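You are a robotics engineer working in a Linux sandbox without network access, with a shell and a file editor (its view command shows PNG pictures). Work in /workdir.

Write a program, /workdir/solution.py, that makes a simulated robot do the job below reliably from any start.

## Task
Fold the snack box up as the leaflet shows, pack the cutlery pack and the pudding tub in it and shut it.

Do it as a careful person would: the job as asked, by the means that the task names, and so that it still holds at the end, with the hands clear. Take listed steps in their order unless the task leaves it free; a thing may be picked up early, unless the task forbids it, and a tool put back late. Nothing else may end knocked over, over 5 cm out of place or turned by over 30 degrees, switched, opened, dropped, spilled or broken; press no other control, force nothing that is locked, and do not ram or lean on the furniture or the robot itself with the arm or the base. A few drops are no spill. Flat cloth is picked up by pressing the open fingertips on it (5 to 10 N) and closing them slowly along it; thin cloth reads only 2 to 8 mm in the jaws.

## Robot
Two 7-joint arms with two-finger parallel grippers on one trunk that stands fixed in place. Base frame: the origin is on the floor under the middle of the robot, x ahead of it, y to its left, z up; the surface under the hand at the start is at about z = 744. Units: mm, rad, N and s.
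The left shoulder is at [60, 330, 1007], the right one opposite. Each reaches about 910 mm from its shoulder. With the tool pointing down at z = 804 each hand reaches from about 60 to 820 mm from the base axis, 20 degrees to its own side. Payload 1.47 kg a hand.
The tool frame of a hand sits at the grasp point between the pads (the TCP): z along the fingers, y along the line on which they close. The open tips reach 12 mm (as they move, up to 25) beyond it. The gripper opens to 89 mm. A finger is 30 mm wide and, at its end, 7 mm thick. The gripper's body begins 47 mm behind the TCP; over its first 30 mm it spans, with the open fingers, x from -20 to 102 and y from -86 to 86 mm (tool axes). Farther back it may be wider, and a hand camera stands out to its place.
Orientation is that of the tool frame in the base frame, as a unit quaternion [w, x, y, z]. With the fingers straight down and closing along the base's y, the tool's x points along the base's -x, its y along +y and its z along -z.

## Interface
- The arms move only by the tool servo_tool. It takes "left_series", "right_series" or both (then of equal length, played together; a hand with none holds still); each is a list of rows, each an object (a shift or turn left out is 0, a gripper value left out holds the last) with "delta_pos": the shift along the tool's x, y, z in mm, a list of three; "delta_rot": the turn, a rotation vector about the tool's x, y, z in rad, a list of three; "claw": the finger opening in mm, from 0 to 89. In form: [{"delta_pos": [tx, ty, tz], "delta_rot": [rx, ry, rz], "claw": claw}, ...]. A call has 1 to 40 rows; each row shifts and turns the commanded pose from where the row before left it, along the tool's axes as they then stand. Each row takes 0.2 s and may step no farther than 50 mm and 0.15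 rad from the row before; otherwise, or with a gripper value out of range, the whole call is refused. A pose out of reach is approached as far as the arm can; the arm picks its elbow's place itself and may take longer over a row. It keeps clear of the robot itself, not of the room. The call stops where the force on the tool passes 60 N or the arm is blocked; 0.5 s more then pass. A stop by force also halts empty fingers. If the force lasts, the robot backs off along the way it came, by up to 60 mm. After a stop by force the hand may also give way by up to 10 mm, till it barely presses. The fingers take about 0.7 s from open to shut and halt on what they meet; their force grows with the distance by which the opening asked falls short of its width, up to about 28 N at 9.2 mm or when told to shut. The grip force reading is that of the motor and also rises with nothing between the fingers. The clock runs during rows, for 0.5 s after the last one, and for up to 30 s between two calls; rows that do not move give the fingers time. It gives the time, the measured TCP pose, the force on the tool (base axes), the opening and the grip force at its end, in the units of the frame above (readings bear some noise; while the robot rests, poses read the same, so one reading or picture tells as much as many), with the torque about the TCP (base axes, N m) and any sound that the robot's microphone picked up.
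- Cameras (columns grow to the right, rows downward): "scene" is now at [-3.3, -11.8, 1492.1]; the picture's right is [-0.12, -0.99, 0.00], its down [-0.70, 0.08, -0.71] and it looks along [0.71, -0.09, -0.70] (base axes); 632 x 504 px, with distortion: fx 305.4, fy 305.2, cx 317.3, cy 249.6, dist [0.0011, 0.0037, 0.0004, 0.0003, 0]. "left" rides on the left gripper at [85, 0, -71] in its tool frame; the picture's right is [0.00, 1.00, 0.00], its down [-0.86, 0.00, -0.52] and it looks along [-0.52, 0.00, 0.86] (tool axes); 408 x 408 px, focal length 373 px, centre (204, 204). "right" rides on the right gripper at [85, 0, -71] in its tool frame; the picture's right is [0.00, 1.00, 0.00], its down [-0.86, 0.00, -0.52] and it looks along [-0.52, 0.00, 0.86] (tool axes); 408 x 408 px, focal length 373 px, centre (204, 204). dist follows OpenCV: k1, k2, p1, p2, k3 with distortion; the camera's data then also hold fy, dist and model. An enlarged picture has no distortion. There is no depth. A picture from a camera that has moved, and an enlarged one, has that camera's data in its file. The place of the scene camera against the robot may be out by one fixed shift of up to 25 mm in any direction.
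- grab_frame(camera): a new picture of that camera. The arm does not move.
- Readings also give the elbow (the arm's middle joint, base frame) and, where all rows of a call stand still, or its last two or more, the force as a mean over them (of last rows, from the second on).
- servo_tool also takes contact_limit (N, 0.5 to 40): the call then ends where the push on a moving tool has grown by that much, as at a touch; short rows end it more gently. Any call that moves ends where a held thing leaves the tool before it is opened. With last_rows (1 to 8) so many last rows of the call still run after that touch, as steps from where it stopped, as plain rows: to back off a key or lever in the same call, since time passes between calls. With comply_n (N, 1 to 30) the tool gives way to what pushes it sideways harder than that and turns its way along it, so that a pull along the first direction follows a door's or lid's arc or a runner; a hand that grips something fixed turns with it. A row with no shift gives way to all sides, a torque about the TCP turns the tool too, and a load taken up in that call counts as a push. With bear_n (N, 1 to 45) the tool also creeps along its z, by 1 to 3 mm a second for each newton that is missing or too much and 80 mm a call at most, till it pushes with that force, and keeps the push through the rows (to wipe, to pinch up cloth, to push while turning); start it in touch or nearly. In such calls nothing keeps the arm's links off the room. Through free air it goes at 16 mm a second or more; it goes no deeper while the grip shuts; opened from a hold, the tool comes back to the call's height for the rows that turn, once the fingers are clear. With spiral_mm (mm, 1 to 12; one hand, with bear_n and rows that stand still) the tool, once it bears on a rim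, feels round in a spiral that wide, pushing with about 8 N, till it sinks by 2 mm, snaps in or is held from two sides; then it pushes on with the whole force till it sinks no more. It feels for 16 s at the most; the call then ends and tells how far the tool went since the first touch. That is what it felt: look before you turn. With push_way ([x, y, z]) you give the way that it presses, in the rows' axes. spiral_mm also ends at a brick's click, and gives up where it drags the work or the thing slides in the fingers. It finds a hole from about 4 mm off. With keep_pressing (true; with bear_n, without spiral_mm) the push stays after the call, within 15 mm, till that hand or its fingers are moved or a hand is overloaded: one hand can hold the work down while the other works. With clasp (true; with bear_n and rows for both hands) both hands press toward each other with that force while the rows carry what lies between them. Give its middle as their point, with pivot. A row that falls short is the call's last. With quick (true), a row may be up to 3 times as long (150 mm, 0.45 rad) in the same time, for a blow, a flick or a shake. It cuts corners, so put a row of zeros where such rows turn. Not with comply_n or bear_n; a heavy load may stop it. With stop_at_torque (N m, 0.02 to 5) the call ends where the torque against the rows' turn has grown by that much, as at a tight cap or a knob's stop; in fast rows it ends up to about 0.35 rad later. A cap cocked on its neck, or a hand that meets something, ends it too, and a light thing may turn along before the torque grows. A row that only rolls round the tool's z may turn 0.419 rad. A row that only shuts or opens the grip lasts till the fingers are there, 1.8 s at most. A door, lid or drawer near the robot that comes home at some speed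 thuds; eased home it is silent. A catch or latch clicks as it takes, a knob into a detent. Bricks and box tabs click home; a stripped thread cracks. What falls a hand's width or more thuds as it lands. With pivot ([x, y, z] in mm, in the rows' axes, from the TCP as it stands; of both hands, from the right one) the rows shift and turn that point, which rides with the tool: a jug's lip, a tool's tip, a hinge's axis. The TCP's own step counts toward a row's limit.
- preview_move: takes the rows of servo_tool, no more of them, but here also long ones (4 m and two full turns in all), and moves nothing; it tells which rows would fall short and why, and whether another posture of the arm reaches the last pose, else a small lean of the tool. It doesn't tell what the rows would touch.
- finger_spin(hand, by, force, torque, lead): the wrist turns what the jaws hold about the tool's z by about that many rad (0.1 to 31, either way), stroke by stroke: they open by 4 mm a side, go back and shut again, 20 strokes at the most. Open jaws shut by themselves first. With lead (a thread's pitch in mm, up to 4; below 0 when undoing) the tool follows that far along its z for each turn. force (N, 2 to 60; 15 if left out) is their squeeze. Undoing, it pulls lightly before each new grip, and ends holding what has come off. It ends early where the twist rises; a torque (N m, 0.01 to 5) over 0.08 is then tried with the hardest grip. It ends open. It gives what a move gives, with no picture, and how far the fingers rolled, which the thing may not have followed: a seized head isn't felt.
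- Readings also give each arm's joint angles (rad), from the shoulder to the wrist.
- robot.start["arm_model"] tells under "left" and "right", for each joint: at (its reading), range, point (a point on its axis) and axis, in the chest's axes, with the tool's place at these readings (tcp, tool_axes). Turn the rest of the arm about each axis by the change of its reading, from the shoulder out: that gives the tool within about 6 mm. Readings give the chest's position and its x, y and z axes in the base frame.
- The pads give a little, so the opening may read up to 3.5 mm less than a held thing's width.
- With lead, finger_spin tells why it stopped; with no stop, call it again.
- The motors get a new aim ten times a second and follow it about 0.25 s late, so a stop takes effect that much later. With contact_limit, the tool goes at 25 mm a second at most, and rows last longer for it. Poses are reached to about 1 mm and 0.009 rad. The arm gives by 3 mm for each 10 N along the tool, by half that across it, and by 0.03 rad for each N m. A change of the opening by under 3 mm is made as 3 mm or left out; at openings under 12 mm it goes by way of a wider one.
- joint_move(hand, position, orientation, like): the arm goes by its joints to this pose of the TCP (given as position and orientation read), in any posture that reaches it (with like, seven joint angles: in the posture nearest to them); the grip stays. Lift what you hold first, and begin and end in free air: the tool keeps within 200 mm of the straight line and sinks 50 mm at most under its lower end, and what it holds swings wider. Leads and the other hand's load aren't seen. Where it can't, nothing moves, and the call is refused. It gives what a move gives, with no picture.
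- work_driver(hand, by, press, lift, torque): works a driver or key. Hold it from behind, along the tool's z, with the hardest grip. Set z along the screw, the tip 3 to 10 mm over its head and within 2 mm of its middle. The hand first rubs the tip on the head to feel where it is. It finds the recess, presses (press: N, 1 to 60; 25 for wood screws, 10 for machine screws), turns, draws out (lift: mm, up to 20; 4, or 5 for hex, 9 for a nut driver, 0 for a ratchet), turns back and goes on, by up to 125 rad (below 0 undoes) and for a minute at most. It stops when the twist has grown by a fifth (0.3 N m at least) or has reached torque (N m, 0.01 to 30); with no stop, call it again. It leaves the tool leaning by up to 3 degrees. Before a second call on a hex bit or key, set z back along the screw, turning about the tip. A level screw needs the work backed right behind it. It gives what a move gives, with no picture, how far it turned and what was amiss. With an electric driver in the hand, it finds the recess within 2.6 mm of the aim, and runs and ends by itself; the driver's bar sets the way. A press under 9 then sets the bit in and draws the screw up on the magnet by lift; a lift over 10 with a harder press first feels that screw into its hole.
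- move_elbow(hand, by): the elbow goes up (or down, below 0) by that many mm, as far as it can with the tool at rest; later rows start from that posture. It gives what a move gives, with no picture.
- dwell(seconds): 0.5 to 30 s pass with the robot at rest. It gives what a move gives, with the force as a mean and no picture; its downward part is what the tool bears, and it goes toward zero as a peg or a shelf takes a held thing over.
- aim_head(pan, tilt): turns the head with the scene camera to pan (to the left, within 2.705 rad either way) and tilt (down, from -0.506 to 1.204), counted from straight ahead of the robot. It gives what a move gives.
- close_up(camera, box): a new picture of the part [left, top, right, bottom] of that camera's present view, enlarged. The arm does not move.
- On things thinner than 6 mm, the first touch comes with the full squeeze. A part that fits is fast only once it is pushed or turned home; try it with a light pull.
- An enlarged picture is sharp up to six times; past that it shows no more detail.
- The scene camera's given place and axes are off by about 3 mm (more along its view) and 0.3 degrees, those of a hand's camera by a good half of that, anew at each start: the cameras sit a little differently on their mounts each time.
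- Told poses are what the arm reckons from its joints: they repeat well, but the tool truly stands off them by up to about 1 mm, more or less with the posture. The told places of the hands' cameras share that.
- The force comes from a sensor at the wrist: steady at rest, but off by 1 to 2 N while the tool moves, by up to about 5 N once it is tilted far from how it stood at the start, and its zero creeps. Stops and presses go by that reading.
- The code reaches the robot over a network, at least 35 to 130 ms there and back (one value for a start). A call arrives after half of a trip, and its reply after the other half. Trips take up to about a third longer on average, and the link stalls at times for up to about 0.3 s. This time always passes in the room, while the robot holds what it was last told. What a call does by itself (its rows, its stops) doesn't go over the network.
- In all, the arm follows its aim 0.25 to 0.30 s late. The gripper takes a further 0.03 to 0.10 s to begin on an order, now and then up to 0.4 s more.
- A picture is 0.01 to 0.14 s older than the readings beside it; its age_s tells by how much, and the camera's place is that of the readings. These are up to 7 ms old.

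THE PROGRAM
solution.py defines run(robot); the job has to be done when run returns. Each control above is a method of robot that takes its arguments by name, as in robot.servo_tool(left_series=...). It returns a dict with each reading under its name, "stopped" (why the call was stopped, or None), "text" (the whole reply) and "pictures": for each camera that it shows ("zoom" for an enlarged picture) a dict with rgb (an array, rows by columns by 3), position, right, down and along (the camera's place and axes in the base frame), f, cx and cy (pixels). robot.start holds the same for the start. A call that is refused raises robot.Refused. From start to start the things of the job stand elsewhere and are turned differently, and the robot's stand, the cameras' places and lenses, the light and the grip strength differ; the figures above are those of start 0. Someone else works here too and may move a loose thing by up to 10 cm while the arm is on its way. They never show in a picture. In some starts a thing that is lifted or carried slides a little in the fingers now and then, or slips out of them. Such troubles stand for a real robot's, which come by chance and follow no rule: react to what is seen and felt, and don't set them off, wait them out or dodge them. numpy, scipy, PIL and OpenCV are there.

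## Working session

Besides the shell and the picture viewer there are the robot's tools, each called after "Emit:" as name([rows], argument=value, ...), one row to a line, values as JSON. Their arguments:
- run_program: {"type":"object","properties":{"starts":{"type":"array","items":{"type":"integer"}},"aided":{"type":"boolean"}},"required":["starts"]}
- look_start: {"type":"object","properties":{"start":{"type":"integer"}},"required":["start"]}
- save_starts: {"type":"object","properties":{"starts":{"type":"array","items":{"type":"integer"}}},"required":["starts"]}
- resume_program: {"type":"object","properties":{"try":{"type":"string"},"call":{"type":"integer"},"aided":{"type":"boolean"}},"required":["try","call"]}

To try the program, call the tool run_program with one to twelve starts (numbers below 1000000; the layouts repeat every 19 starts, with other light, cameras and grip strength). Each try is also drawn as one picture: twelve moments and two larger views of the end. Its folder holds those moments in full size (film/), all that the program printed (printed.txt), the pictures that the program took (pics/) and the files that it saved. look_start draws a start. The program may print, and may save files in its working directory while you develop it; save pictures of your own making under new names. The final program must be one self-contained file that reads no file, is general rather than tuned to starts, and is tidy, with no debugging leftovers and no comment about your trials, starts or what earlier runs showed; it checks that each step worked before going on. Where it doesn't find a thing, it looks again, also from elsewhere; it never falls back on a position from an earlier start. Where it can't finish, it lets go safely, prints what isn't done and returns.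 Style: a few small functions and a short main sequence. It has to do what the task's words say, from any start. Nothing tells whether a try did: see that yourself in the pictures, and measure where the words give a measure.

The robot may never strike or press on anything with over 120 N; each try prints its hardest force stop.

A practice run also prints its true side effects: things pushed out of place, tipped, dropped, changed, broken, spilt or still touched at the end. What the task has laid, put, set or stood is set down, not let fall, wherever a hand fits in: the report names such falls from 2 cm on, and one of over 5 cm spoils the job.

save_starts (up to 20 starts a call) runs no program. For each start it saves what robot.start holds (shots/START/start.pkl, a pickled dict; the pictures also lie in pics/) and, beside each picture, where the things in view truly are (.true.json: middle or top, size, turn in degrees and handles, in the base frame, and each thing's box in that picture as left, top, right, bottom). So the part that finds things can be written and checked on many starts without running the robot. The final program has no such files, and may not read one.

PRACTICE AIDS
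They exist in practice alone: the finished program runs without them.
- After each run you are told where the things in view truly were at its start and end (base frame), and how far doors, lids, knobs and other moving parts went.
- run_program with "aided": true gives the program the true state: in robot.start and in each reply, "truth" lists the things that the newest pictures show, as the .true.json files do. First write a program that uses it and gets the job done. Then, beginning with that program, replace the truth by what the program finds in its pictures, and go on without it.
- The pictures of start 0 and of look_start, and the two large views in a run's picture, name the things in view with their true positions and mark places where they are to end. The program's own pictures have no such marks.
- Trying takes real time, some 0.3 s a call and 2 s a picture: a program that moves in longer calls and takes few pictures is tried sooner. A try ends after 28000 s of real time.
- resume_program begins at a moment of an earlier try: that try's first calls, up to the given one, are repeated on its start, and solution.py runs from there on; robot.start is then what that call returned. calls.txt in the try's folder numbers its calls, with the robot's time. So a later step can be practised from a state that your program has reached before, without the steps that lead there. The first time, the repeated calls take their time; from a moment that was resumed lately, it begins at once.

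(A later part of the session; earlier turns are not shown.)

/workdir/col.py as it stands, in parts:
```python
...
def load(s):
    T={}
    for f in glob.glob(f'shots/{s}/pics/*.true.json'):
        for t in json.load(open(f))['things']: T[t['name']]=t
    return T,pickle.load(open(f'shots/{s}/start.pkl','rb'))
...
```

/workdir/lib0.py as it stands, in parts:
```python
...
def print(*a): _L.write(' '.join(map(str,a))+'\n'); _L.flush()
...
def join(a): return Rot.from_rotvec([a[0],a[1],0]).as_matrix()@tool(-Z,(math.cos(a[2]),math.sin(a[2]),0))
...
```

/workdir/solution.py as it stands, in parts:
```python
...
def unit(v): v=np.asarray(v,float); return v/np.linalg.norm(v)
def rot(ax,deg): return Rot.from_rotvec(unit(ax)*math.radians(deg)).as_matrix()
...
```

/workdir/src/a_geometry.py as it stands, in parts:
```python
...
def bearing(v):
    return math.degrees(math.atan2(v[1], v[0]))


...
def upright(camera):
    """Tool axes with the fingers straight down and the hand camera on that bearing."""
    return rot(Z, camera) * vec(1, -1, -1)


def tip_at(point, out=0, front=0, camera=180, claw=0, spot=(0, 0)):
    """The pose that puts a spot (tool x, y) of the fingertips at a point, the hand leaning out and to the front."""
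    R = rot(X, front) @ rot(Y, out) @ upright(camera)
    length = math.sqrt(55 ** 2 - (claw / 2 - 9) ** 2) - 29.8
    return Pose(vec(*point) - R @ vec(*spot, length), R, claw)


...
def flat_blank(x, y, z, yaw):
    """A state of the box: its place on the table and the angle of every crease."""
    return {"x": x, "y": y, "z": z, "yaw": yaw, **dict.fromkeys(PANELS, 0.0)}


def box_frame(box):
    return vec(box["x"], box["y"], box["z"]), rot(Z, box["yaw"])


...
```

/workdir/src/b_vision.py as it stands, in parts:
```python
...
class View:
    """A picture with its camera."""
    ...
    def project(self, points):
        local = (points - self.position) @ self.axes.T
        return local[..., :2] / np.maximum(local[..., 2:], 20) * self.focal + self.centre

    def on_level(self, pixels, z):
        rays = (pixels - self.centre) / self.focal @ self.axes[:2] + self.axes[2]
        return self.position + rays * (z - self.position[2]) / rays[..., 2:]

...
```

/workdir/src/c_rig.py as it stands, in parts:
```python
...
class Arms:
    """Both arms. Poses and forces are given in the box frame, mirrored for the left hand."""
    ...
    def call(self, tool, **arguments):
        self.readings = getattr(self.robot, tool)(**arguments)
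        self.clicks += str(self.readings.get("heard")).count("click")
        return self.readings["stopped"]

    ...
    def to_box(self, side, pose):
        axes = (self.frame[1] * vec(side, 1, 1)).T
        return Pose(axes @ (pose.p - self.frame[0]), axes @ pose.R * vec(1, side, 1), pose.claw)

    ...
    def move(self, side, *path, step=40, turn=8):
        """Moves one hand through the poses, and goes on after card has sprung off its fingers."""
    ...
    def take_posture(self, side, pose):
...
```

```bash
cd /workdir && cat lib0.py && cat col.py mont.py pr.sh mk.sh && ls runs | tail -3 && ls runs/$(ls runs | tail -1) && ls shots/10 shots/10/pics && cat shots/10/pics/*scene*.true.json | head -c 4000
```

```text
import json, math, numpy as np
from scipy.spatial.transform import Rotation as Rot
_L=open('log.txt','w')
def print(*a): _L.write(' '.join(map(str,a))+'\n'); _L.flush()
A=lambda *a: np.array(a,float)
def unit(v): v=np.asarray(v,float); return v/np.linalg.norm(v)
def rot(ax,deg): return Rot.from_rotvec(unit(ax)*math.radians(deg)).as_matrix()
X,Y,Z=np.eye(3)
def tool(z,x):
    z=unit(z); x=unit(np.asarray(x,float)-z*np.dot(x,z)); return np.stack([x,np.cross(z,x),z],1)
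DOWN=tool(-Z,-X)
def tipz(w): return math.sqrt(55**2-(w/2-9)**2)-29.8
def split(R,h):
    ax=np.cross(-Z,R[:,2]); n=np.linalg.norm(ax)
    sw=ax/n*math.atan2(n,-R[2,2]) if n>1e-9 else 0*ax
    x=Rot.from_rotvec(-sw).apply(R[:,0]); mid=math.radians(45 if h=='right' else -50)
    return A(sw[0],sw[1],(math.atan2(x[1],x[0])-mid+math.pi)%(2*math.pi)-math.pi+mid)
def join(a): return Rot.from_rotvec([a[0],a[1],0]).as_matrix()@tool(-Z,(math.cos(a[2]),math.sin(a[2]),0))
class Bot:
    def __init__(s,robot):
        s.r=robot; s.last=robot.start; s.cmd={}; s.T={}; s.said={}; s.note(robot.start)
        for h in('left','right'): s.sync(h)
    def note(s,r):
        if 'left_position' in r: s.last=r
        for l in r.get('text','').split('\n'):
            if any(k in l.lower() for k in('sound','hear','click','thud','microph')): print('  SOUND',l[:150],[k for k in r if not k.startswith(('left','right'))])
        for t in r.get('truth',[]): s.T[t['name'].replace('snack box ','')]=t
        s.cur={t['name'].replace('snack box ',''):t for t in r.get('truth',[])}
        if hasattr(s,'B'):
            for n,g in(('back',1),('front',-1)):
                for sd in('left','right'):
                    t=s.cur.get(f'{sd} {n} ear')
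                    if t and n+' wall' not in s.cur:
                        a=s.B.T@t['axis']; a=a*np.sign(a[2]) if abs(a[2])>.02 else A(0,g,0)
                        s.T[n+' wall']=s.cur[n+' wall']={'now':math.degrees(math.atan2(a[2],g*a[1]))}
        return r
    def pose(s,h):
        q=s.last[h+'_orientation']; return A(*s.last[h+'_position']),Rot.from_quat(q[1:]+q[:1]).as_matrix()
    def sync(s,h): s.cmd[h]=s.pose(h)
    def F(s,h): return A(*s.last[h+'_wrist_force'])
    def go(s,step=40,turn=0.14,**kw):
        paths={h:kw.pop(h) for h in('left','right') if h in kw}
        paths={h:(p if isinstance(p,list) else [p]) for h,p in paths.items()}
        rows={h:[] for h in paths}
        for k in range(max(map(len,paths.values()))):
            goal={h:p[min(k,len(p)-1)] for h,p in paths.items()}
            n=1; ends={}
            for h,g in goal.items():
                p,R=s.cmd[h]; a,c=split(R,h),split(g[1],h); ends[h]=(a,c)
                n=max(n,math.ceil(np.linalg.norm(g[0]-p)/step),math.ceil(max(Rot.from_matrix(join(a+(c-a)*t).T@join(a+(c-a)*(t+.1))).magnitude() for t in(0,.45,.9))*10/turn))
            for h,g in goal.items():
                p,R=s.cmd[h]; dp=(g[0]-p)/n; a,c=ends[h]
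                for i in range(n):
                    R2=join(a+(c-a)*(i+1)/n)
                    row={'delta_pos':(R.T@dp).tolist(),'delta_rot':Rot.from_matrix(R.T@R2).as_rotvec().tolist()}
                    if len(g)>2: row['claw']=g[2]
                    rows[h].append(row); R=R2
                s.cmd[h]=(g[0],g[1])
        N=len(next(iter(rows.values())))
        for i in range(0,N,40):
            q0=s.last
            r=s.note(s.r.servo_tool(**{h+'_series':v[i:i+40] for h,v in rows.items()},**kw))
            with open('jlog.txt','a') as f:
                for h,v in rows.items(): f.write(json.dumps([h,q0[h+'_joint angles'],r[h+'_joint angles'],v[i:i+40],r['t']-q0['t'],r['stopped']])+'\n')
            if r['stopped']:
                print('STOP',r['stopped'][:90])
                for h in s.cmd: s.sync(h)
                break
        for h in paths:
            p,R=s.pose(h)
            if np.linalg.norm(p-s.cmd[h][0])>28 or Rot.from_matrix(R.T@s.cmd[h][1]).magnitude()>0.1:
                s.show('SHORT'); print([l for l in r['text'].split('\n') if 'joint' in l or not l.startswith(('left_','right_','chest','head'))]); raise RuntimeError('short')
        return r
    def show(s,tag,hs='lr'):
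        o=tag; B=getattr(s,'B',np.eye(3)); f=lambda v:','.join('%.1f'%x for x in v)
        for h in('left','right'):
            e=B.T@(s.pose(h)[0]-s.cmd[h][0]); w=s.last[h+'_gripper_width']
            if h[0] in hs: o+=f" |{h[0]}"+(f" e{f(e)}" if np.linalg.norm(e)>2.5 else '')+f" F{f(B.T@s.F(h))}"+(f" w{w}" if w else '')
        for k in s.last:
            if 'sound' in k or 'hear' in k: o+=f' {k}:{s.last[k]}'
        o+=' | '+' '.join(''.join(w[0] for w in n.split()).upper()+'=%.0f'%t['now'] for n,t in sorted(s.cur.items()) if abs(t.get('now',0)-s.said.get(n,0))>1.9 and not s.said.update({n:t['now']}))
        t=s.cur.get('snack box')
        if t and hasattr(s,'O'): o+=' box %s %d %d'%(','.join('%.0f'%x for x in B.T@(t['centre']-s.O)),t['yaw'],t['tilt'])
        print(o)
    def zoom(s,P,half=60,cam='scene'):
        c=s.r.start['pictures'].get(cam) if cam=='scene' else None
        if c is None: c=s.r.grab_frame(camera=cam)['pictures'][cam]; 
        if cam=='scene': s.r.start['pictures'][cam]=c
        d=P-c['position']; z=d@c['along']; x=d@c['right']/z*c['f']+c['cx']; y=d@c['down']/z*c['f']+c['cy']
        H,W=c['rgb'].shape[:2]; a=half/z*c['f']; b=a*H/W
        return s.note(s.r.close_up(camera=cam,box=[int(max(0,x-a)),int(max(0,y-b)),int(min(W,x+a)),int(min(H,y+b))]))
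    def frame(s):
        K={'front wall':(0,-58.5),'back wall':(0,58.5),'left outer wall':(-100.85,0),'right outer wall':(100.85,0)}
        a=[(0,0)];w=[s.cur['snack box']['centre'][:2]]
        for n,k in K.items():
            if 'pivot' in s.cur.get(n,{}): a.append(k); w.append(s.cur[n]['pivot'][:2])
        for sd,g in(('left',-1),('right',1)):
            if abs(s.cur.get(sd+' outer wall',{'now':9})['now'])<2:
                for n,u in((' wall top',162.85),(' inner wall',167.7)):
                    if sd+n in s.cur: a.append((g*u,0)); w.append(s.cur[sd+n]['pivot'][:2])
        a=np.array(a)@[1,1j]; w=np.array(w)@[1,1j]
        e=np.sum((w-w.mean())*np.conj(a-a.mean())); e/=abs(e); o=w.mean()-e*a.mean()
        s.O=A(o.real,o.imag,s.z0); s.B=rot(Z,math.degrees(np.angle(e)))
        return s.O.round(1),round(math.degrees(np.angle(e)),2)
    def at(s,p,R,w,pt=None):
        R=s.B@R; pt=A(0,0,tipz(w)) if pt is None else pt
        return (s.O+s.B@A(*p)-R@pt,R,w)
import json,glob,pickle,numpy as np,cv2
def load(s):
    T={}
    for f in glob.glob(f'shots/{s}/pics/*.true.json'):
        for t in json.load(open(f))['things']: T[t['name']]=t
    return T,pickle.load(open(f'shots/{s}/start.pkl','rb'))
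if __name__=='__main__':
  M=[]
  for s in range(38):
    T,st=load(s); c=st['pictures']['scene']
    if s in(0,24,28): print({k:(np.round(v,3).tolist() if k not in('rgb','model') else getattr(v,'shape',v)) for k,v in c.items()})
    im=cv2.GaussianBlur(c['rgb'].astype(np.float32),(0,0),1)+4
    H,W=im.shape[:2]; y,x=np.mgrid[:H,:W]
    d=np.array(c['along'])+((x-c['cx'])/c['f'])[...,None]*c['right']+((y-c['cy'])/c['f'])[...,None]*c['down']
    P=c['position']+d*((743-c['position'][2])/d[...,2:]); m=np.linalg.norm(P[...,:2]-T['snack box']['centre'][:2]-np.array([100,0]),axis=2)<450
    m&=im.sum(2)>90
    a=np.log(im[...,0]/im[...,1])[m]; b=np.log(im[...,2]/im[...,1])[m]
    h=np.histogram2d(-b,a,bins=150,range=[[-.5,1.3],[-.9,.9]])[0]; t=np.zeros((150,150,3),np.uint8)
    for k in range(3): t[...,k]=np.clip(np.histogram2d(-b,a,bins=150,range=[[-.5,1.3],[-.9,.9]],weights=(im[...,k]/im.max(2))[m])[0]/(h+1e-6)*np.minimum(1,np.log1p(h)/5)*255,0,255)
    t[42,::4]=90; t[::4,75]=90; t[0]=t[:,0]=128; cv2.putText(t,str(s),(3,145),0,.4,(255,255,255)); M.append(t)
  M+=[M[0]*0]*2
  cv2.imwrite('m.png',np.vstack([np.hstack(M[i:i+10]) for i in range(0,40,10)])[...,::-1])
  print([ (round(load(s)[1]['pictures']['scene']['f']),round(load(s)[1]['pictures']['scene'].get('dist',[0])[0],3)) for s in range(38)], [round(load(s)[1]['pictures']['left']['f']) for s in range(10)])
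import sys,glob
from PIL import Image, ImageDraw
def mont(files,out,cols=3,w=None):
    ims=[Image.open(f).convert('RGB') for f in files]
    if w: ims=[i.resize((w,int(i.height*w/i.width))) for i in ims]
    W=max(i.width for i in ims);H=max(i.height for i in ims)
    M=Image.new('RGB',(W*min(cols,len(ims)),H*((len(ims)+cols-1)//cols)))
    for k,i in enumerate(ims):
        ImageDraw.Draw(i).text((2,2),files[k].split('/')[-1],fill=(255,255,0))
        M.paste(i,(W*(k%cols),H*(k//cols)))
    M.save(out)
if __name__=='__main__':
    mont(sys.argv[3:],'m.png',int(sys.argv[1]),int(sys.argv[2]) or None)
rm -f m.png; D=$(ls -d runs/* | tail -1); echo $D; cat $D/printed.txt $D/log.txt | cut -c1-${W:-260}; ls $D/pics/*zoom.png >/dev/null 2>&1 && python3 mont.py ${1:-3} ${2:-0} $D/pics/*zoom.png
# usage: mk.sh "body"
cat lib0.py lib1.py kin.py - > solution.py <<EOF
def run(robot):
    b=Bot(robot); b.z0=738.4
    try:
        b.r.start.setdefault('pictures',{})['scene']=b.note(robot.grab_frame(camera='scene'))['pictures']['scene']; print(b.frame())
        $1
    except Exception as e:
        import traceback; print(traceback.format_exc()[-200:])
EOF
049_start10
050_start10
051_start10
calls.txt
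film
film.png
jlog.txt
log.txt
pics
printed.txt
solution.py
shots/10:
pics
start.pkl

shots/10/pics:
000_left.json
000_left.png
000_left.true.json
000_right.json
000_right.png
000_right.true.json
000_scene.json
000_scene.png
000_scene.true.json
{"time_s": 0.0, "things": [{"name": "snack box", "centre": [490.0, -201.0, 739.0], "size": [201.0, 117.0, 2.0], "yaw": -92.0, "tilt": 0, "foot_top_z": [738.0, 740.0], "box": [319, 250, 382, 282]}, {"name": "cutlery pack", "centre": [656.0, 57.0, 755.0], "size": [165.0, 32.0, 17.0], "yaw": 11.0, "tilt": 0, "foot_top_z": [746.0, 763.0], "box": [265, 221, 283, 253]}, {"name": "snack box inside", "top": [494.0, -201.0, 740.0], "size": [162.0, 91.0], "yaw": -92.0}, {"name": "pudding tub", "centre": [751.0, 156.0, 764.0], "size": [56.0, 56.0, 36.0], "yaw": -77.0, "tilt": 0, "foot_top_z": [746.0, 782.0]}, {"name": "snack box right outer wall", "centre": [484.0, -333.0, 739.0], "moves": "turns", "axis": [-1.0, 0.04, 0.0], "pivot": [485.0, -302.0, 739.0], "now": -0.0, "shut_open": [90.0, 0.0], "box": [374, 249, 401, 278]}, {"name": "snack box right back ear", "centre": [572.0, -329.0, 739.0], "handles": [[568.0, -349.0, 739.0]], "moves": "turns", "axis": [-1.0, 0.04, 0.0], "pivot": [576.0, -303.0, 739.0], "now": 0.0, "shut_open": [90.0, 0.0], "box": [370, 238, 388, 250]}, {"name": "snack box right wall top", "centre": [483.0, -366.0, 739.0], "moves": "turns", "axis": [-1.0, 0.04, 0.0], "pivot": [483.0, -364.0, 739.0], "now": -0.0, "shut_open": [90.0, 0.0], "box": [391, 250, 401, 275]}, {"name": "snack box back wall", "centre": [579.0, -205.0, 739.0], "moves": "turns", "axis": [-0.04, -1.0, 0.0], "pivot": [548.0, -203.0, 739.0], "now": -0.0, "shut_open": [90.0, 0.0], "box": [318, 238, 373, 254]}, {"name": "snack box right inner wall", "centre":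 [481.0, -399.0, 739.0], "handles": [[480.0, -422.0, 739.0]], "moves": "turns", "axis": [-1.0, 0.04, 0.0], "pivot": [483.0, -368.0, 739.0], "now": 0.0, "shut_open": [90.0, 0.0], "box": [392, 249, 418, 275]}, {"name": "snack box right front ear", "centre": [397.0, -321.0, 739.0], "handles": [[400.0, -342.0, 739.0]], "moves": "turns", "axis": [-1.0, 0.04, 0.0], "pivot": [396.0, -295.0, 739.0], "now": -0.0, "shut_open": [90.0, 0.0], "box": [382, 276, 401, 293]}, {"name": "snack box right lid wing", "centre": [664.0, -324.0, 739.0], "handles": [[675.0, -347.0, 739.0]], "moves": "turns", "axis": [-1.0, 0.04, 0.0], "pivot": [663.0, -301.0, 739.0], "now": 0.0, "shut_open": [90.0, 0.0], "box": [363, 217, 379, 238]}, {"name": "snack box front wall", "centre": [401.0, -197.0, 739.0], "moves": "turns", "axis": [0.04, 1.0, 0.0], "pivot": [431.0, -198.0, 739.0], "now": 0.0, "shut_open": [90.0, 0.0], "box": [323, 277, 386, 299]}, {"name": "snack box lid", "centre": [668.0, -209.0, 739.0], "moves": "turns", "axis": [-0.04, -1.0, 0.0], "pivot": [610.0, -206.0, 739.0], "now": 0.0, "shut_open": [90.0, 0.0], "box": [316, 217, 367, 241]}, {"name": "snack box left inner wall", "centre": [498.0, -3.0, 739.0], "handles": [[499.0, 20.0, 739.0]], "moves": "turns", "axis": [1.0, -0.04, 0.0], "pivot": [497.0, -33.0, 739.0], "now": 0.0, "shut_open": [90.0, 0.0], "box": [283, 256, 302, 284]}, {"name": "snack box left back ear", "centre": [583.0, -80.0, 739.0], "handles": [[580.0, -60.0, 739.0]], "moves": "turns", "axis": [1.0, -0.04, 0.0], "pivot": [584.0, -106.0, 739.0], "now": 0.0, "shut_open": [90.0, 0.0], "box": [304, 242, 320, 255]}, {"name": "snack box left outer wall", "centre": [496.0, -69.0, 739.0], "moves": "turns", "axis": [1.0, -0.04, 0.0], "pivot": [494.0, -100.0, 739.0], "now": -0.0, "shut_open":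 [90.0, 0.0], "box": [301, 254, 322, 284]}]}
```

View /workdir/start0/pics/000_scene.png

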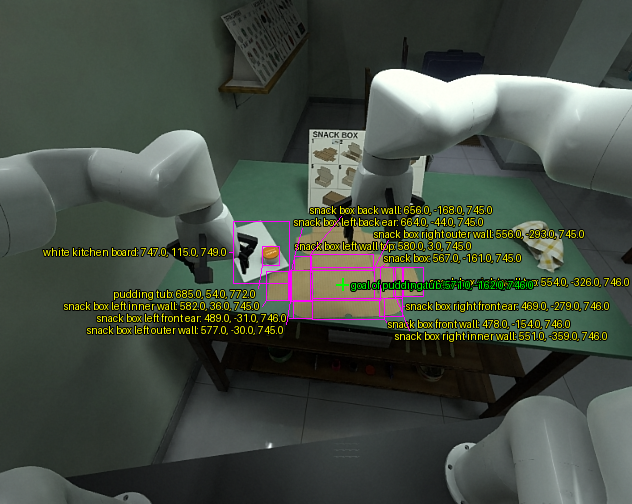

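```bash
cd /workdir && cat > t2.py <<'EOF'
from col import load
import numpy as np, math
for s in range(19):
    T={}
    for k in (s,s+19): T.update(load(k)[0])
    o='%d'%s
    for n in('cutlery pack','pudding tub'):
        if n in T:
            c=np.array(T[n]['centre']); d=c[:2]-(60,330); r=c[:2]-(60,-330)
            o+=' | %s %s dL %d dR %d rel %d'%(n[:3],c.astype(int),np.linalg.norm(d),np.linalg.norm(r),(T[n]['yaw']-math.degrees(math.atan2(d[1],d[0]))+90)%180-90)
    st=load(s)[1]
    print(o, [n for n in T if 'snack' not in n and n not in('cutlery pack','pudding tub')][:4])
P=np.array([[*load(s)[1]['left_position'],*load(s)[1]['right_position']] for s in range(38)]); print(P.min(0),P.max(0))
EOF
python3 t2.py; cat crit.txt; cat lay.py | head -40; cat need.py
```

```text
0 | cut [766 165 762] dL 725 dR 862 rel 32 | pud [685  54 772] dL 683 dR 733 rel -45 ['white kitchen board']
1 | cut [669 250 757] dL 614 dR 841 rel 66 | pud [679 113 767] dL 655 dR 761 rel -9 []
2 | cut [619 188 764] dL 576 dR 762 rel -14 | pud [755 202 774] dL 706 dR 875 rel 73 ['white kitchen board']
3 | cut [583 107 750] dL 568 dR 681 rel -10 | pud [720 110 759] dL 695 dR 793 rel 76 ['white kitchen board']
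4 | cut [557 112 750] dL 542 dR 665 rel -1 | pud [692 136 760] dL 661 dR 785 rel 84 ['white kitchen board']
5 | cut [693  66 766] dL 685 dR 746 rel -58 | pud [788 -32 776] dL 813 dR 786 rel 37 []
6 | cut [473 196 760] dL 434 dR 668 rel -73 | pud [396 310 768] dL 336 dR 722 rel 4 ['white kitchen board']
7 | cut [785 -22 753] dL 805 dR 787 rel -4 | pud [649 -36 763] dL 693 dR 658 rel -86 ['white kitchen board']
8 | cut [658 341 755] dL 598 dR 898 rel -63 | pud [780 278 765] dL 721 dR 942 rel 34 ['white kitchen board']
9 | cut [537 278 758] dL 479 dR 772 rel -19 | pud [401 256 767] dL 348 dR 677 rel 78 ['white kitchen board']
10 | cut [656  57 755] dL 655 dR 710 rel 35 | pud [751 156 764] dL 712 dR 844 rel -62 []
11 | cut [ 599 -169  765] dL 734 dR 562 rel -59 | pud [544 -43 775] dL 611 dR 562 rel 27 ['white kitchen board']
12 | cut [749 197 762] dL 701 dR 867 rel 60 | pud [736  60 771] dL 727 dR 780 rel -16 []
13 | cut [478 179 750] dL 444 dR 658 rel -88 | pud [518  48 759] dL 537 dR 593 rel 15 ['white kitchen board']
14 | cut [723 286 764] dL 664 dR 905 rel -61 | pud [603 354 774] dL 543 dR 873 rel 24 ['white kitchen board']
15 | cut [631 383 766] dL 573 dR 913 rel -32 | pud [767 402 776] dL 710 dR 1017 rel 59 ['white kitchen board']
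16 | cut [705  94 760] dL 686 dR 771 rel -75 | pud [771 -26 769] dL 795 dR 773 rel 22 []
17 | cut [758  41 762] dL 755 dR 790 rel 81 | pud [747 178 772] dL 703 dR 854 rel -16 ['white kitchen board']
18 | cut [705  44 759] dL 705 dR 745 rel 16 | pud [826 109 768] dL 797 dR 882 rel -78 ['white kitchen board']
[ 285.6  -69.5  971.4   68.5 -730.5  971.9] [ 534.5  518.2 1092.4  521.9  -47.4 1082.1]
[(530,-260,-100),(550,-280,-100),(440,-290,-100),(490,-300,-95),(440,-250,-95),(560,-120,-80),(580,-60,-95),(470,-200,-100),(450,-120,-85),(440,-150,-80),(370,-400,-105)]
from t1 import *
import pickle
L=[]
for s in range(19):
    T,st=load(s+19); T0=load(s)[0]; t=true(T); t=(*t[:3],T['snack box']['yaw'])
    v=View(st['pictures']['scene']); reg=v.cover([vec((400,-700,743),(850,-700,743),(850,200,743),(400,200,743))])>0
    pal=Palette(v,reg); E=pal.evidence(v); b=climb(lambda b:overlap(b,v,E),flat_blank(*t),dict(x=8,y=8,yaw=2))
    v.position-=vec(b['x']-t[0],b['y']-t[1],0)
    m=cv2.morphologyEx((v.from_above(E,t[2])<-.6).astype(np.uint8),cv2.MORPH_OPEN,np.ones((5,5)))
    n,lab,stt,_=cv2.connectedComponentsWithStats(m); m=(stt[lab,4]>800)&(lab>0)
    h=cv2.convexHull(GRID[m>0].astype(np.float32))[:,0]; h=cv2.approxPolyDP(h,8,True)[:,0]
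    best=None
    for a,c in zip(h,np.roll(h,1,0)):
        if min(a[1],c[1])<-200<max(a[1],c[1]):
            x=a[0]+(c[0]-a[0])*(-200-a[1])/(c[1]-a[1])
            if not best or x<best[0]: best=(float(x),bearing((c-a)*np.sign(a[1]-c[1])))
    pk,tb=(vec(*T[n]['centre']) for n in('cutlery pack','pudding tub')); Rk=rot(Z,T['cutlery pack']['yaw']); d=np.sign((tb-pk)@Rk)
    bd=T.get('white kitchen board') or T0.get('white kitchen board') or dict(centre=(pk+Rk@(d*vec(35,41,0))).round(),yaw=T['cutlery pack']['yaw']+90)
    L.append((best,bd['centre'],bd['yaw'],T['pudding tub']['centre'],t)); print(s,np.round(best),end='; ')
pickle.dump(L,open('lay.pkl','wb'))
from fake import *
import pickle
L=pickle.load(open('lay.pkl','rb'))
OUT=np.vstack([a+(b-a)*t for p in PANELS.values() for a,b in zip(p.outline,np.roll(p.outline,1,0)) for t in(0,.25,.5,.75)])
def free(l,x,y,a):
    (ex,ea),bc,by,tub,_=l; n=rot(Z,ea)@Y; R=rot(Z,a); o=vec(x,y,0); depth=lambda P:(P@R.T+o-vec(ex,-200,0))@n
    P=(OUT@R.T+o-vec(*bc[:2],0))@rot(Z,by); gap=np.linalg.norm(np.maximum(np.abs(P[:,:2])-(75,130),0),axis=1).min()
    sup=depth(vec((-100,-70,0),(100,-70,0),(-190,-15,0))).min(); lf=460-depth(OUT).max(); d=depth(vec(-30,-120,0))
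    if sup<0: return '_'
    if lf<0: return '^'
    if gap<8: return 'b'
    return 'O' if d<-22 else 'F' if d>14 else '-'
if __name__=='__main__':
  print()
  for s in map(int,sys.argv[1:]):
    print('layout',s)
    for x in range(610,279,-30):
        r='  '.join(''.join(free(L[s],x,y,a) for y in range(0,-361,-40)) for a in(-120,-110,-100,-90,-80,-70))
        if set(r)&set('OF-'): print(x,r)
```

```bash
cd /workdir && cat > build.sh <<'EOF'
# usage: build.sh [devfile...]
cat src/[a-y]_*.py "$@" > solution.py
EOF
cat > dev_survey.py <<'EOF'

def run(robot):
    arms = Arms(robot, box_frame(flat_blank(400, -130, 743, -90)))
    arms.call("aim_head", pan=-0.25, tilt=0.95)
    for side in SIDES:
        arms.take_posture(side, tip_at((390, -40, 220), out=15, camera=90, claw=30))
    r = robot.grab_frame(camera="scene")
    T = {t["name"]: t for t in r["truth"]}
    v = View(r["pictures"]["scene"])
    px = v.project(vec(*T["snack box"]["centre"]))
    robot.close_up(camera="scene", box=[140, 110, 500, 400])
    import pickle
    pos = POS[min(POS, key=lambda k: np.linalg.norm(vec(*k) - T["snack box"]["centre"][:2]))]
    px = v.project(vec(*pos[0]))
    robot.close_up(camera="scene", box=[int(px[0] - 75), int(px[1] - 60), int(px[0] + 75), int(px[1] + 60)])
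    for c in pos:
        c = vec(*c)
        side = min(SIDES, key=lambda s: np.linalg.norm(c - SHOULDER[s]) + 30 * s)
        d = (c - SHOULDER[side]) * (1, 1, 0)
        lean = math.degrees(math.asin(np.clip((np.linalg.norm(d) - 695) / 235, 0, .6)))
        R = rot(np.cross(unit(d), Z), lean) @ upright(bearing(d))
        arms.move(side, arms.to_box(side, Pose(c + 150 * Z, R, 85)))
        robot.grab_frame(camera=NAME[side])
EOF
python3 - <<'EOF' >> dev_survey.py
from col import load
P={}
for s in range(19):
    T={}
    for k in (s,s+19): T.update(load(k)[0])
    P[tuple(T['snack box']['centre'][:2])]=[T['cutlery pack']['centre'],T['pudding tub']['centre']]
print('POS =',P)
EOF
sh build.sh dev_survey.py; python3 -c "import solution"
```

```text
(no output)
```

Emit:
run_program(starts=[38,44,49], aided=true)

```text
start 38: the program ran to its end; ended at 12 s after 10 calls; force stops 0; side effects: none; picture: runs/053_start38/film.png
truly, at the start (base frame, mm): snack box middle [567.0, -161.0, 745.0], turned -94.0 degrees; cutlery pack middle [766.0, 165.0, 762.0], turned -161.0 degrees; snack box inside top [571.0, -162.0, 746.0], turned -94.0 degrees; pudding tub middle [685.0, 54.0, 772.0], turned 111.0 degrees; snack box right front ear middle [469.0, -279.0, 746.0], turned to -0.0 degrees (shut 90.0, open 0.0); snack box right outer wall middle [556.0, -293.0, 745.0], turned to 0.0 degrees (shut 90.0, open 0.0); snack box right wall top middle [554.0, -326.0, 746.0], turned to -0.0 degrees (shut 90.0, open 0.0); snack box right inner wall middle [551.0, -359.0, 746.0], turned to -0.0 degrees (shut 90.0, open 0.0); snack box front wall middle [478.0, -154.0, 746.0], turned to -0.0 degrees (shut 90.0, open 0.0); snack box right back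 ear middle [645.0, -292.0, 745.0], turned to 0.0 degrees (shut 90.0, open 0.0); snack box back wall middle [656.0, -168.0, 745.0], turned to 0.1 degrees (shut 90.0, open 0.0); snack box left inner wall middle [582.0, 36.0, 745.0], turned to 0.0 degrees (shut 90.0, open 0.0); snack box left front ear middle [489.0, -31.0, 746.0], turned to -0.0 degrees (shut 90.0, open 0.0); snack box left wall top middle [580.0, 3.0, 745.0], turned to -0.1 degrees (shut 90.0, open 0.0); snack box right lid wing middle [737.0, -291.0, 745.0], turned to 0.0 degrees (shut 90.0, open 0.0); snack box left outer wall middle [577.0, -30.0, 745.0], turned to -0.0 degrees (shut 90.0, open 0.0)
truly, at the end (base frame, mm): snack box middle [567.0, -161.0, 745.0], turned -94.0 degrees; cutlery pack middle [766.0, 165.0, 762.0], turned -161.0 degrees; snack box inside top [571.0, -162.0, 746.0], turned -94.0 degrees; pudding tub middle [685.0, 54.0, 772.0], turned 111.0 degrees; white kitchen board middle [747.0, 115.0, 749.0], turned 111.0 degrees; snack box left back ear middle [664.0, -44.0, 745.0], turned to 0.0 degrees (shut 90.0, open 0.0); snack box left inner wall middle [582.0, 36.0, 745.0], turned to 0.0 degrees (shut 90.0, open 0.0); snack box left wall top middle [580.0, 3.0, 745.0], turned to -0.1 degrees (shut 90.0, open 0.0); snack box left lid wing middle [755.0, -60.0, 745.0], turned to 0.0 degrees (shut 90.0, open 0.0); snack box left outer wall middle [577.0, -30.0, 745.0], turned to -0.0 degrees (shut 90.0, open 0.0); snack box left front ear middle [489.0, -31.0, 746.0], turned to -0.0 degrees (shut 90.0, open 0.0); snack box back wall middle [656.0, -168.0, 745.0], turned to 0.1 degrees (shut 90.0, open 0.0); snack box lid middle [744.0, -175.0, 745.0], turned to -0.0 degrees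 (shut 90.0, open 0.0); snack box tuck flap middle [829.0, -182.0, 745.0], turned to -0.0 degrees (shut 90.0, open 0.0); snack box front wall middle [478.0, -154.0, 746.0], turned to -0.0 degrees (shut 90.0, open 0.0); snack box right inner wall middle [551.0, -359.0, 746.0], turned to -0.0 degrees (shut 90.0, open 0.0)
truly, parts that move: snack box right front ear turns from 90 (shut) to 0 (open) degrees: -0 at the start, -0 to -0 on the way, -0 at the end; snack box right outer wall turns from 90 (shut) to 0 (open) degrees: 0 at the start, 0 to 0 on the way, 0 at the end; snack box right wall top turns from 90 (shut) to 0 (open) degrees: -0 at the start, -0 to -0 on the way, -0 at the end; snack box right inner wall turns from 90 (shut) to 0 (open) degrees: -0 at the start, -0 to -0 on the way, -0 at the end; snack box front wall turns from 90 (shut) to 0 (open) degrees: -0 at the start, -0 to -0 on the way, -0 at the end; snack box right back ear turns from 90 (shut) to 0 (open) degrees: 0 at the start, 0 to 0 on the way, 0 at the end; snack box back wall turns from 90 (shut) to 0 (open) degrees: 0.1 at the start, 0.1 to 0.1 on the way, 0.1 at the end; snack box left inner wall turns from 90 (shut) to 0 (open) degrees: 0 at the start, 0 to 0 on the way, 0 at the end

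start 44: the program ran to its end; ended at 13 s after 10 calls; force stops 0; side effects: none; picture: runs/053_start44/film.png
truly, at the start (base frame, mm): snack box middle [428.0, -80.0, 743.0], turned -77.0 degrees; cutlery pack middle [473.0, 196.0, 760.0], turned 89.0 degrees; snack box inside top [432.0, -79.0, 744.0], turned -77.0 degrees; pudding tub middle [396.0, 310.0, 768.0], turned 1.0 degrees; white kitchen board middle [432.0, 230.0, 747.0], turned 1.0 degrees; snack box left inner wall middle [385.0, 113.0, 743.0], turned to -0.0 degrees (shut 90.0, open 0.0); snack box left back ear middle [487.0, 60.0, 743.0], turned to 0.0 degrees (shut 90.0, open 0.0); snack box left wall top middle [392.0, 81.0, 743.0], turned to -0.0 degrees (shut 90.0, open 0.0); snack box left lid wing middle [578.0, 72.0, 743.0], turned to 0.0 degrees (shut 90.0, open 0.0); snack box left outer wall middle [399.0, 48.0, 743.0], turned to 0.0 degrees (shut 90.0, open 0.0); snack box front wall middle [341.0, -100.0, 743.0], turned to -0.0 degrees (shut 90.0, open 0.0); snack box right front ear middle [370.0, -221.0, 743.0], turned to -0.0 degrees (shut 90.0, open 0.0); snack box right outer wall middle [457.0, -209.0, 743.0], turned to 0.0 degrees (shut 90.0, open 0.0); snack box left front ear middle [315.0, 22.0, 743.0], turned to -0.0 degrees (shut 90.0, open 0.0); snack box back wall middle [516.0, -61.0, 743.0], turned to 0.0 degrees (shut 90.0, open 0.0); snack box right wall top middle [465.0, -242.0, 743.0], turned to -0.0 degrees (shut 90.0, open 0.0)
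truly, at the end (base frame, mm): snack box middle [428.0, -80.0, 743.0], turned -77.0 degrees; cutlery pack middle [473.0, 196.0, 760.0], turned 89.0 degrees; snack box inside top [432.0, -79.0, 744.0], turned -77.0 degrees; pudding tub middle [396.0, 310.0, 768.0], turned 1.0 degrees; white kitchen board middle [432.0, 230.0, 747.0], turned 1.0 degrees; snack box left inner wall middle [385.0, 113.0, 743.0], turned to -0.0 degrees (shut 90.0, open 0.0); snack box left wall top middle [392.0, 81.0, 743.0], turned to -0.0 degrees (shut 90.0, open 0.0); snack box left outer wall middle [399.0, 48.0, 743.0], turned to 0.0 degrees (shut 90.0, open 0.0); snack box left back ear middle [487.0, 60.0, 743.0], turned to 0.0 degrees (shut 90.0, open 0.0); snack box left lid wing middle [578.0, 72.0, 743.0], turned to 0.0 degrees (shut 90.0, open 0.0); snack box left front ear middle [315.0, 22.0, 743.0], turned to -0.0 degrees (shut 90.0, open 0.0); snack box right inner wall middle [472.0, -274.0, 743.0], turned to -0.0 degrees (shut 90.0, open 0.0); snack box right wall top middle [465.0, -242.0, 743.0], turned to -0.0 degrees (shut 90.0, open 0.0); snack box right front ear middle [370.0, -221.0, 743.0], turned to -0.0 degrees (shut 90.0, open 0.0); snack box right outer wall middle [457.0, -209.0, 743.0], turned to 0.0 degrees (shut 90.0, open 0.0); snack box back wall middle [516.0, -61.0, 743.0], turned to 0.0 degrees (shut 90.0, open 0.0)
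truly, parts that move: snack box left inner wall turns from 90 (shut) to 0 (open) degrees: -0 at the start, -0 to -0 on the way, -0 at the end; snack box left back ear turns from 90 (shut) to 0 (open) degrees: 0 at the start, 0 to 0 on the way, 0 at the end; snack box left wall top turns from 90 (shut) to 0 (open) degrees: -0 at the start, -0 to -0 on the way, -0 at the end; snack box left lid wing turns from 90 (shut) to 0 (open) degrees: 0 at the start, 0 to 0 on the way, 0 at the end; snack box left outer wall turns from 90 (shut) to 0 (open) degrees: 0 at the start, 0 to 0 on the way, 0 at the end; snack box front wall turns from 90 (shut) to 0 (open) degrees: -0 at the start, -0 to -0 on the way, -0 at the end; snack box right front ear turns from 90 (shut) to 0 (open) degrees: -0 at the start, -0 to -0 on the way, -0 at the end; snack box right outer wall turns from 90 (shut) to 0 (open) degrees: 0 at the start, 0 to 0 on the way, 0 at the end

start 49: the program ran to its end; ended at 13 s after 10 calls; force stops 0; side effects: none; picture: runs/053_start49/film.png
truly, at the start (base frame, mm): snack box middle [315.0, -558.0, 750.0], turned -83.0 degrees; cutlery pack middle [599.0, -169.0, 765.0], turned 78.0 degrees; snack box inside top [319.0, -557.0, 751.0], turned -83.0 degrees; pudding tub middle [544.0, -43.0, 775.0], turned -10.0 degrees; snack box right front ear middle [243.0, -692.0, 750.0], turned to -0.0 degrees (shut 90.0, open 0.0); white kitchen board middle [565.0, -128.0, 753.0], turned -10.0 degrees; snack box front wall middle [226.0, -569.0, 750.0], turned to 0.0 degrees (shut 90.0, open 0.0); snack box right outer wall middle [332.0, -689.0, 750.0], turned to -0.0 degrees (shut 90.0, open 0.0); snack box right wall top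 middle [336.0, -722.0, 750.0], turned to -0.0 degrees (shut 90.0, open 0.0); snack box right inner wall middle [340.0, -754.0, 750.0], turned to 0.0 degrees (shut 90.0, open 0.0)
truly, at the end (base frame, mm): snack box middle [315.0, -558.0, 750.0], turned -83.0 degrees; cutlery pack middle [599.0, -169.0, 765.0], turned 78.0 degrees; snack box inside top [319.0, -557.0, 751.0], turned -83.0 degrees; pudding tub middle [544.0, -43.0, 775.0], turned -10.0 degrees; white kitchen board middle [565.0, -128.0, 753.0], turned -10.0 degrees; snack box left lid wing middle [478.0, -420.0, 750.0], turned to 0.0 degrees (shut 90.0, open 0.0); snack box left back ear middle [386.0, -423.0, 750.0], turned to 0.0 degrees (shut 90.0, open 0.0); snack box tuck flap middle [576.0, -524.0, 750.0], turned to -0.0 degrees (shut 90.0, open 0.0); snack box left inner wall middle [290.0, -361.0, 750.0], turned to 0.0 degrees (shut 90.0, open 0.0); snack box left wall top middle [294.0, -394.0, 750.0], turned to 0.0 degrees (shut 90.0, open 0.0); snack box lid middle [491.0, -535.0, 750.0], turned to 0.0 degrees (shut 90.0, open 0.0); snack box left outer wall middle [298.0, -427.0, 750.0], turned to -0.0 degrees (shut 90.0, open 0.0)
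truly, parts that move: snack box right front ear turns from 90 (shut) to 0 (open) degrees: -0 at the start, -0 to -0 on the way, -0 at the end; snack box front wall turns from 90 (shut) to 0 (open) degrees: 0 at the start, 0 to 0 on the way, 0 at the end; snack box right outer wall turns from 90 (shut) to 0 (open) degrees: -0 at the start, -0 to -0 on the way, -0 at the end; snack box right wall top turns from 90 (shut) to 0 (open) degrees: -0 at the start, -0 to -0 on the way, -0 at the end; snack box right inner wall turns from 90 (shut) to 0 (open) degrees: 0 at the start, 0 to 0 on the way, 0 at the end; snack box back wall turns from 90 (shut) to 0 (open) degrees: -0 at the start, -0 to -0 on the way, -0 at the end; snack box left back ear turns from 90 (shut) to 0 (open) degrees: 0 at the start, 0 to 0 on the way, 0 at the end; snack box left outer wall turns from 90 (shut) to 0 (open) degrees: -0 at the start, -0 to -0 on the way, -0 at the end
```

```bash
cd /workdir && ls runs/053_start38/pics; cat runs/053_start*/printed.txt; cat runs/053_start38/pics/*zoom.json | head -c 900; python3 mont.py 5 380 $(for d in runs/053*; do ls $d/pics/*.png | grep -v '/000_'; done)
```

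```text
000_left.json
000_left.png
000_right.json
000_right.png
000_scene.json
000_scene.png
005_scene.json
005_scene.png
006_zoom.json
006_zoom.png
007_zoom.json
007_zoom.png
009_left.json
009_left.png
011_left.json
011_left.png
{"position": [-17.3, -21.5, 1476.2], "right": [-0.2447, -0.9696, 0.0], "down": [-0.787, 0.1987, -0.5841], "along": [0.5663, -0.1429, -0.8117], "f": 441.4, "cx": 311.5, "cy": 242.9, "age_s": 0.03}{"position": [-17.2, -21.5, 1476.2], "right": [-0.2447, -0.9696, 0.0], "down": [-0.7871, 0.1987, -0.584], "along": [0.5663, -0.1429, -0.8117], "f": 1065.3, "cx": 715.7, "cy": 431.0, "age_s": 0.023}
```

View /workdir/m.png

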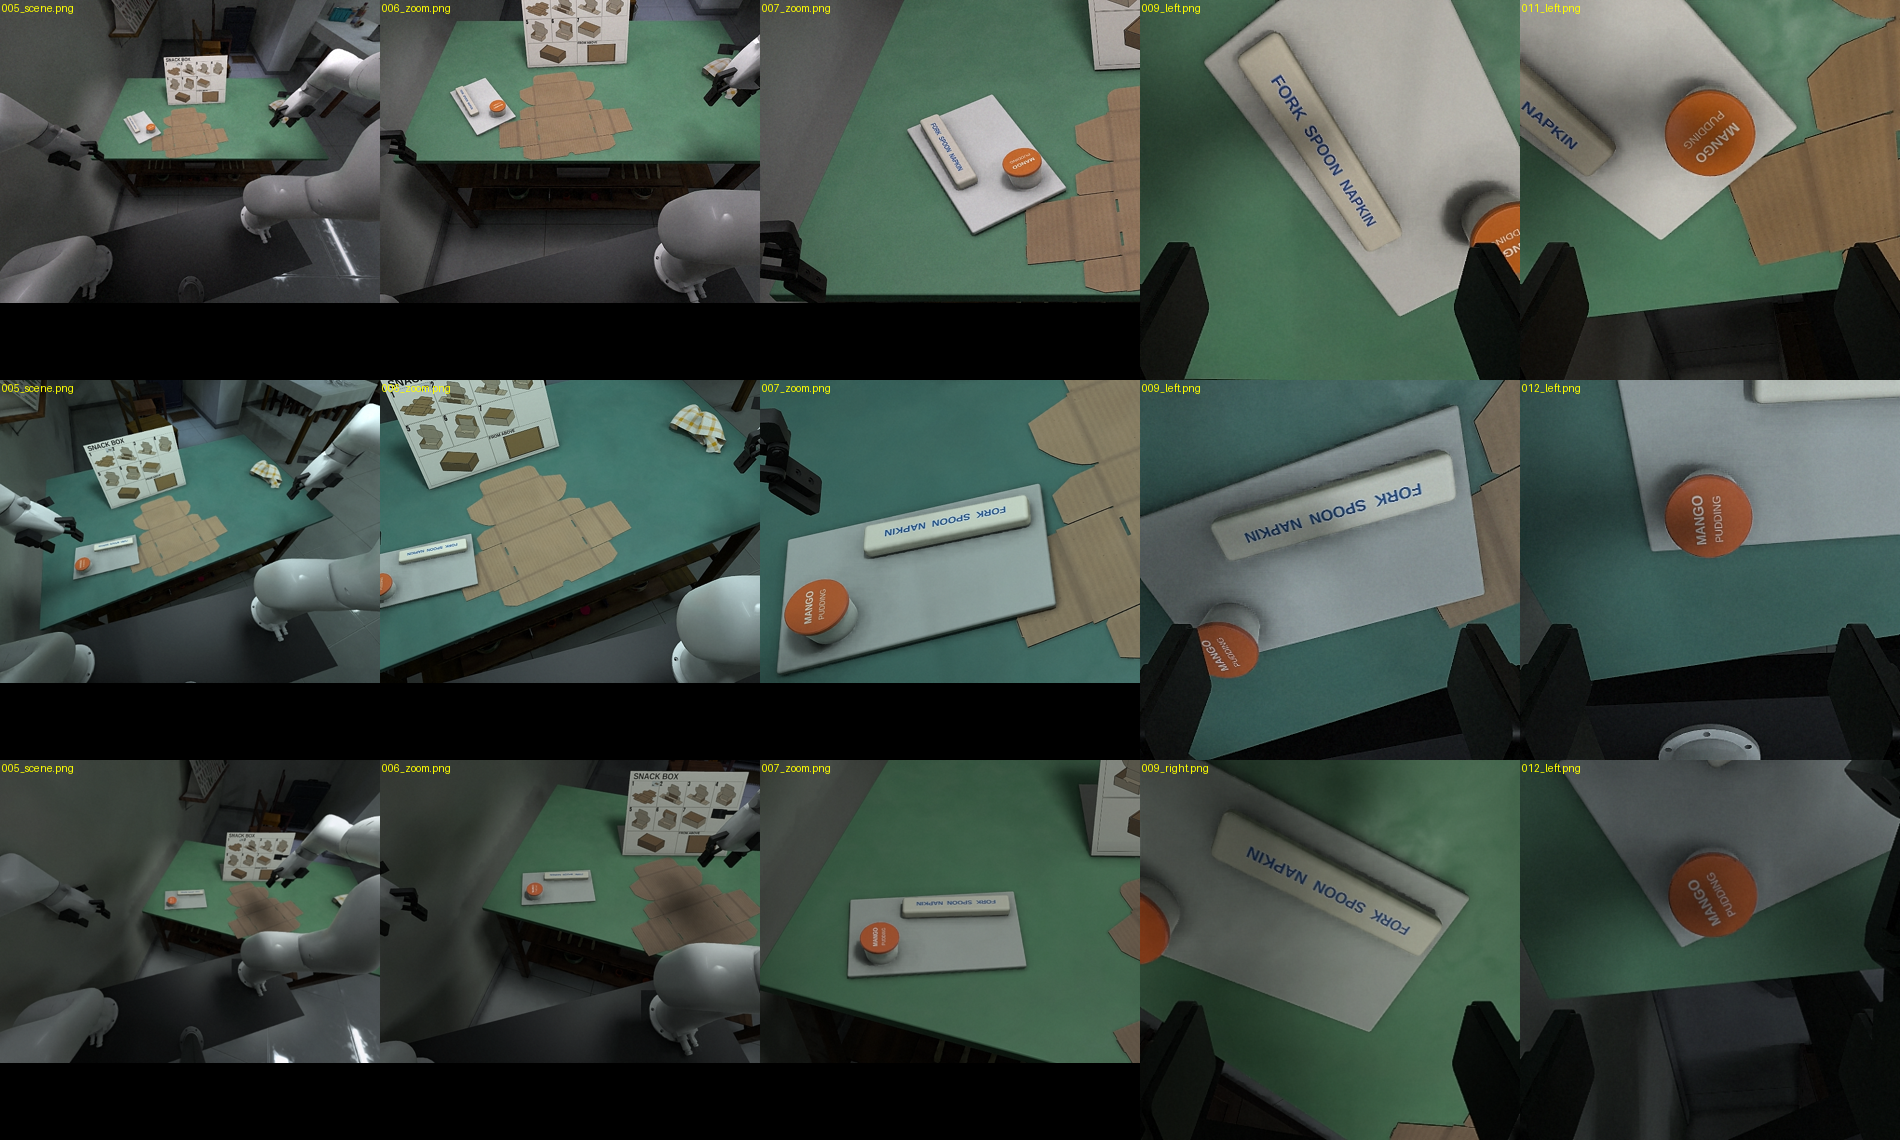

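```bash
cd /workdir && python3 - <<'EOF'
import cv2,numpy as np
a=[cv2.imread(f'runs/053_start{s}/pics/005_scene.png') for s in(38,49)]
m=np.hstack([x[:,:400] for x in a]); m=(255*(m/255.)**.55).astype(np.uint8)
cv2.imwrite('m.png',cv2.resize(m,None,fx=1.5,fy=1.5))
EOF
```

```text
(no output)
```

View /workdir/m.png

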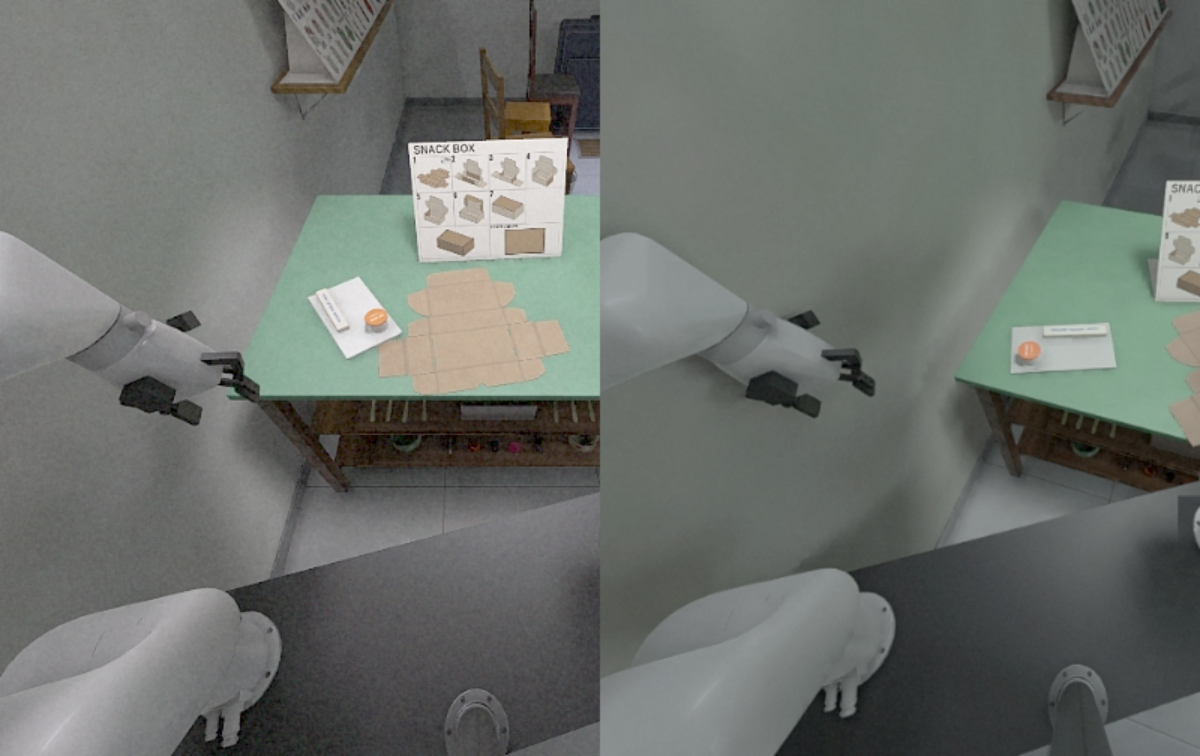

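```bash
cd /workdir && cat > ld.py <<'EOF'
import glob,json
from PIL import Image
exec(''.join(open(f).read() for f in sorted(glob.glob('src/[a-y]_*.py'))))
def pic(f):
    d=json.load(open(f[:-4]+'.json')); d['rgb']=np.array(Image.open(f).convert('RGB')); return d
EOF
python3 - <<'EOF'
from ld import *
for s,px,c in((38,[(309,462),(283,572)],(232,396)),(49,[(388,452),(336,548)],(355,376))):
    v=View(pic(f'runs/053_start{s}/pics/005_scene.png')); a,b=v.on_level(vec(*px)/1.5,0); d=unit(a-b); n=np.cross(d,Z)
    k=v.on_level(vec(*c)/1.5,745)
    print(a.round(),bearing(d),'corner',k.round(),(k-a)@n,'wrist',(vec(360,318,0)-a)@n,'shoulder',(vec(60,330,0)-a)@n)
EOF
```

```text
[747. 488.   0.] -12.37629033976394 corner [567. 401. 745.] 123.39541498825362 wrist 248.6498700949006 shoulder 301.22808257065856
[695. 188.   0.] -34.4474952393921 corner [556. 139. 745.] 118.87902116259333 wrist 82.58691524144925 shoulder 242.38641230671456
```

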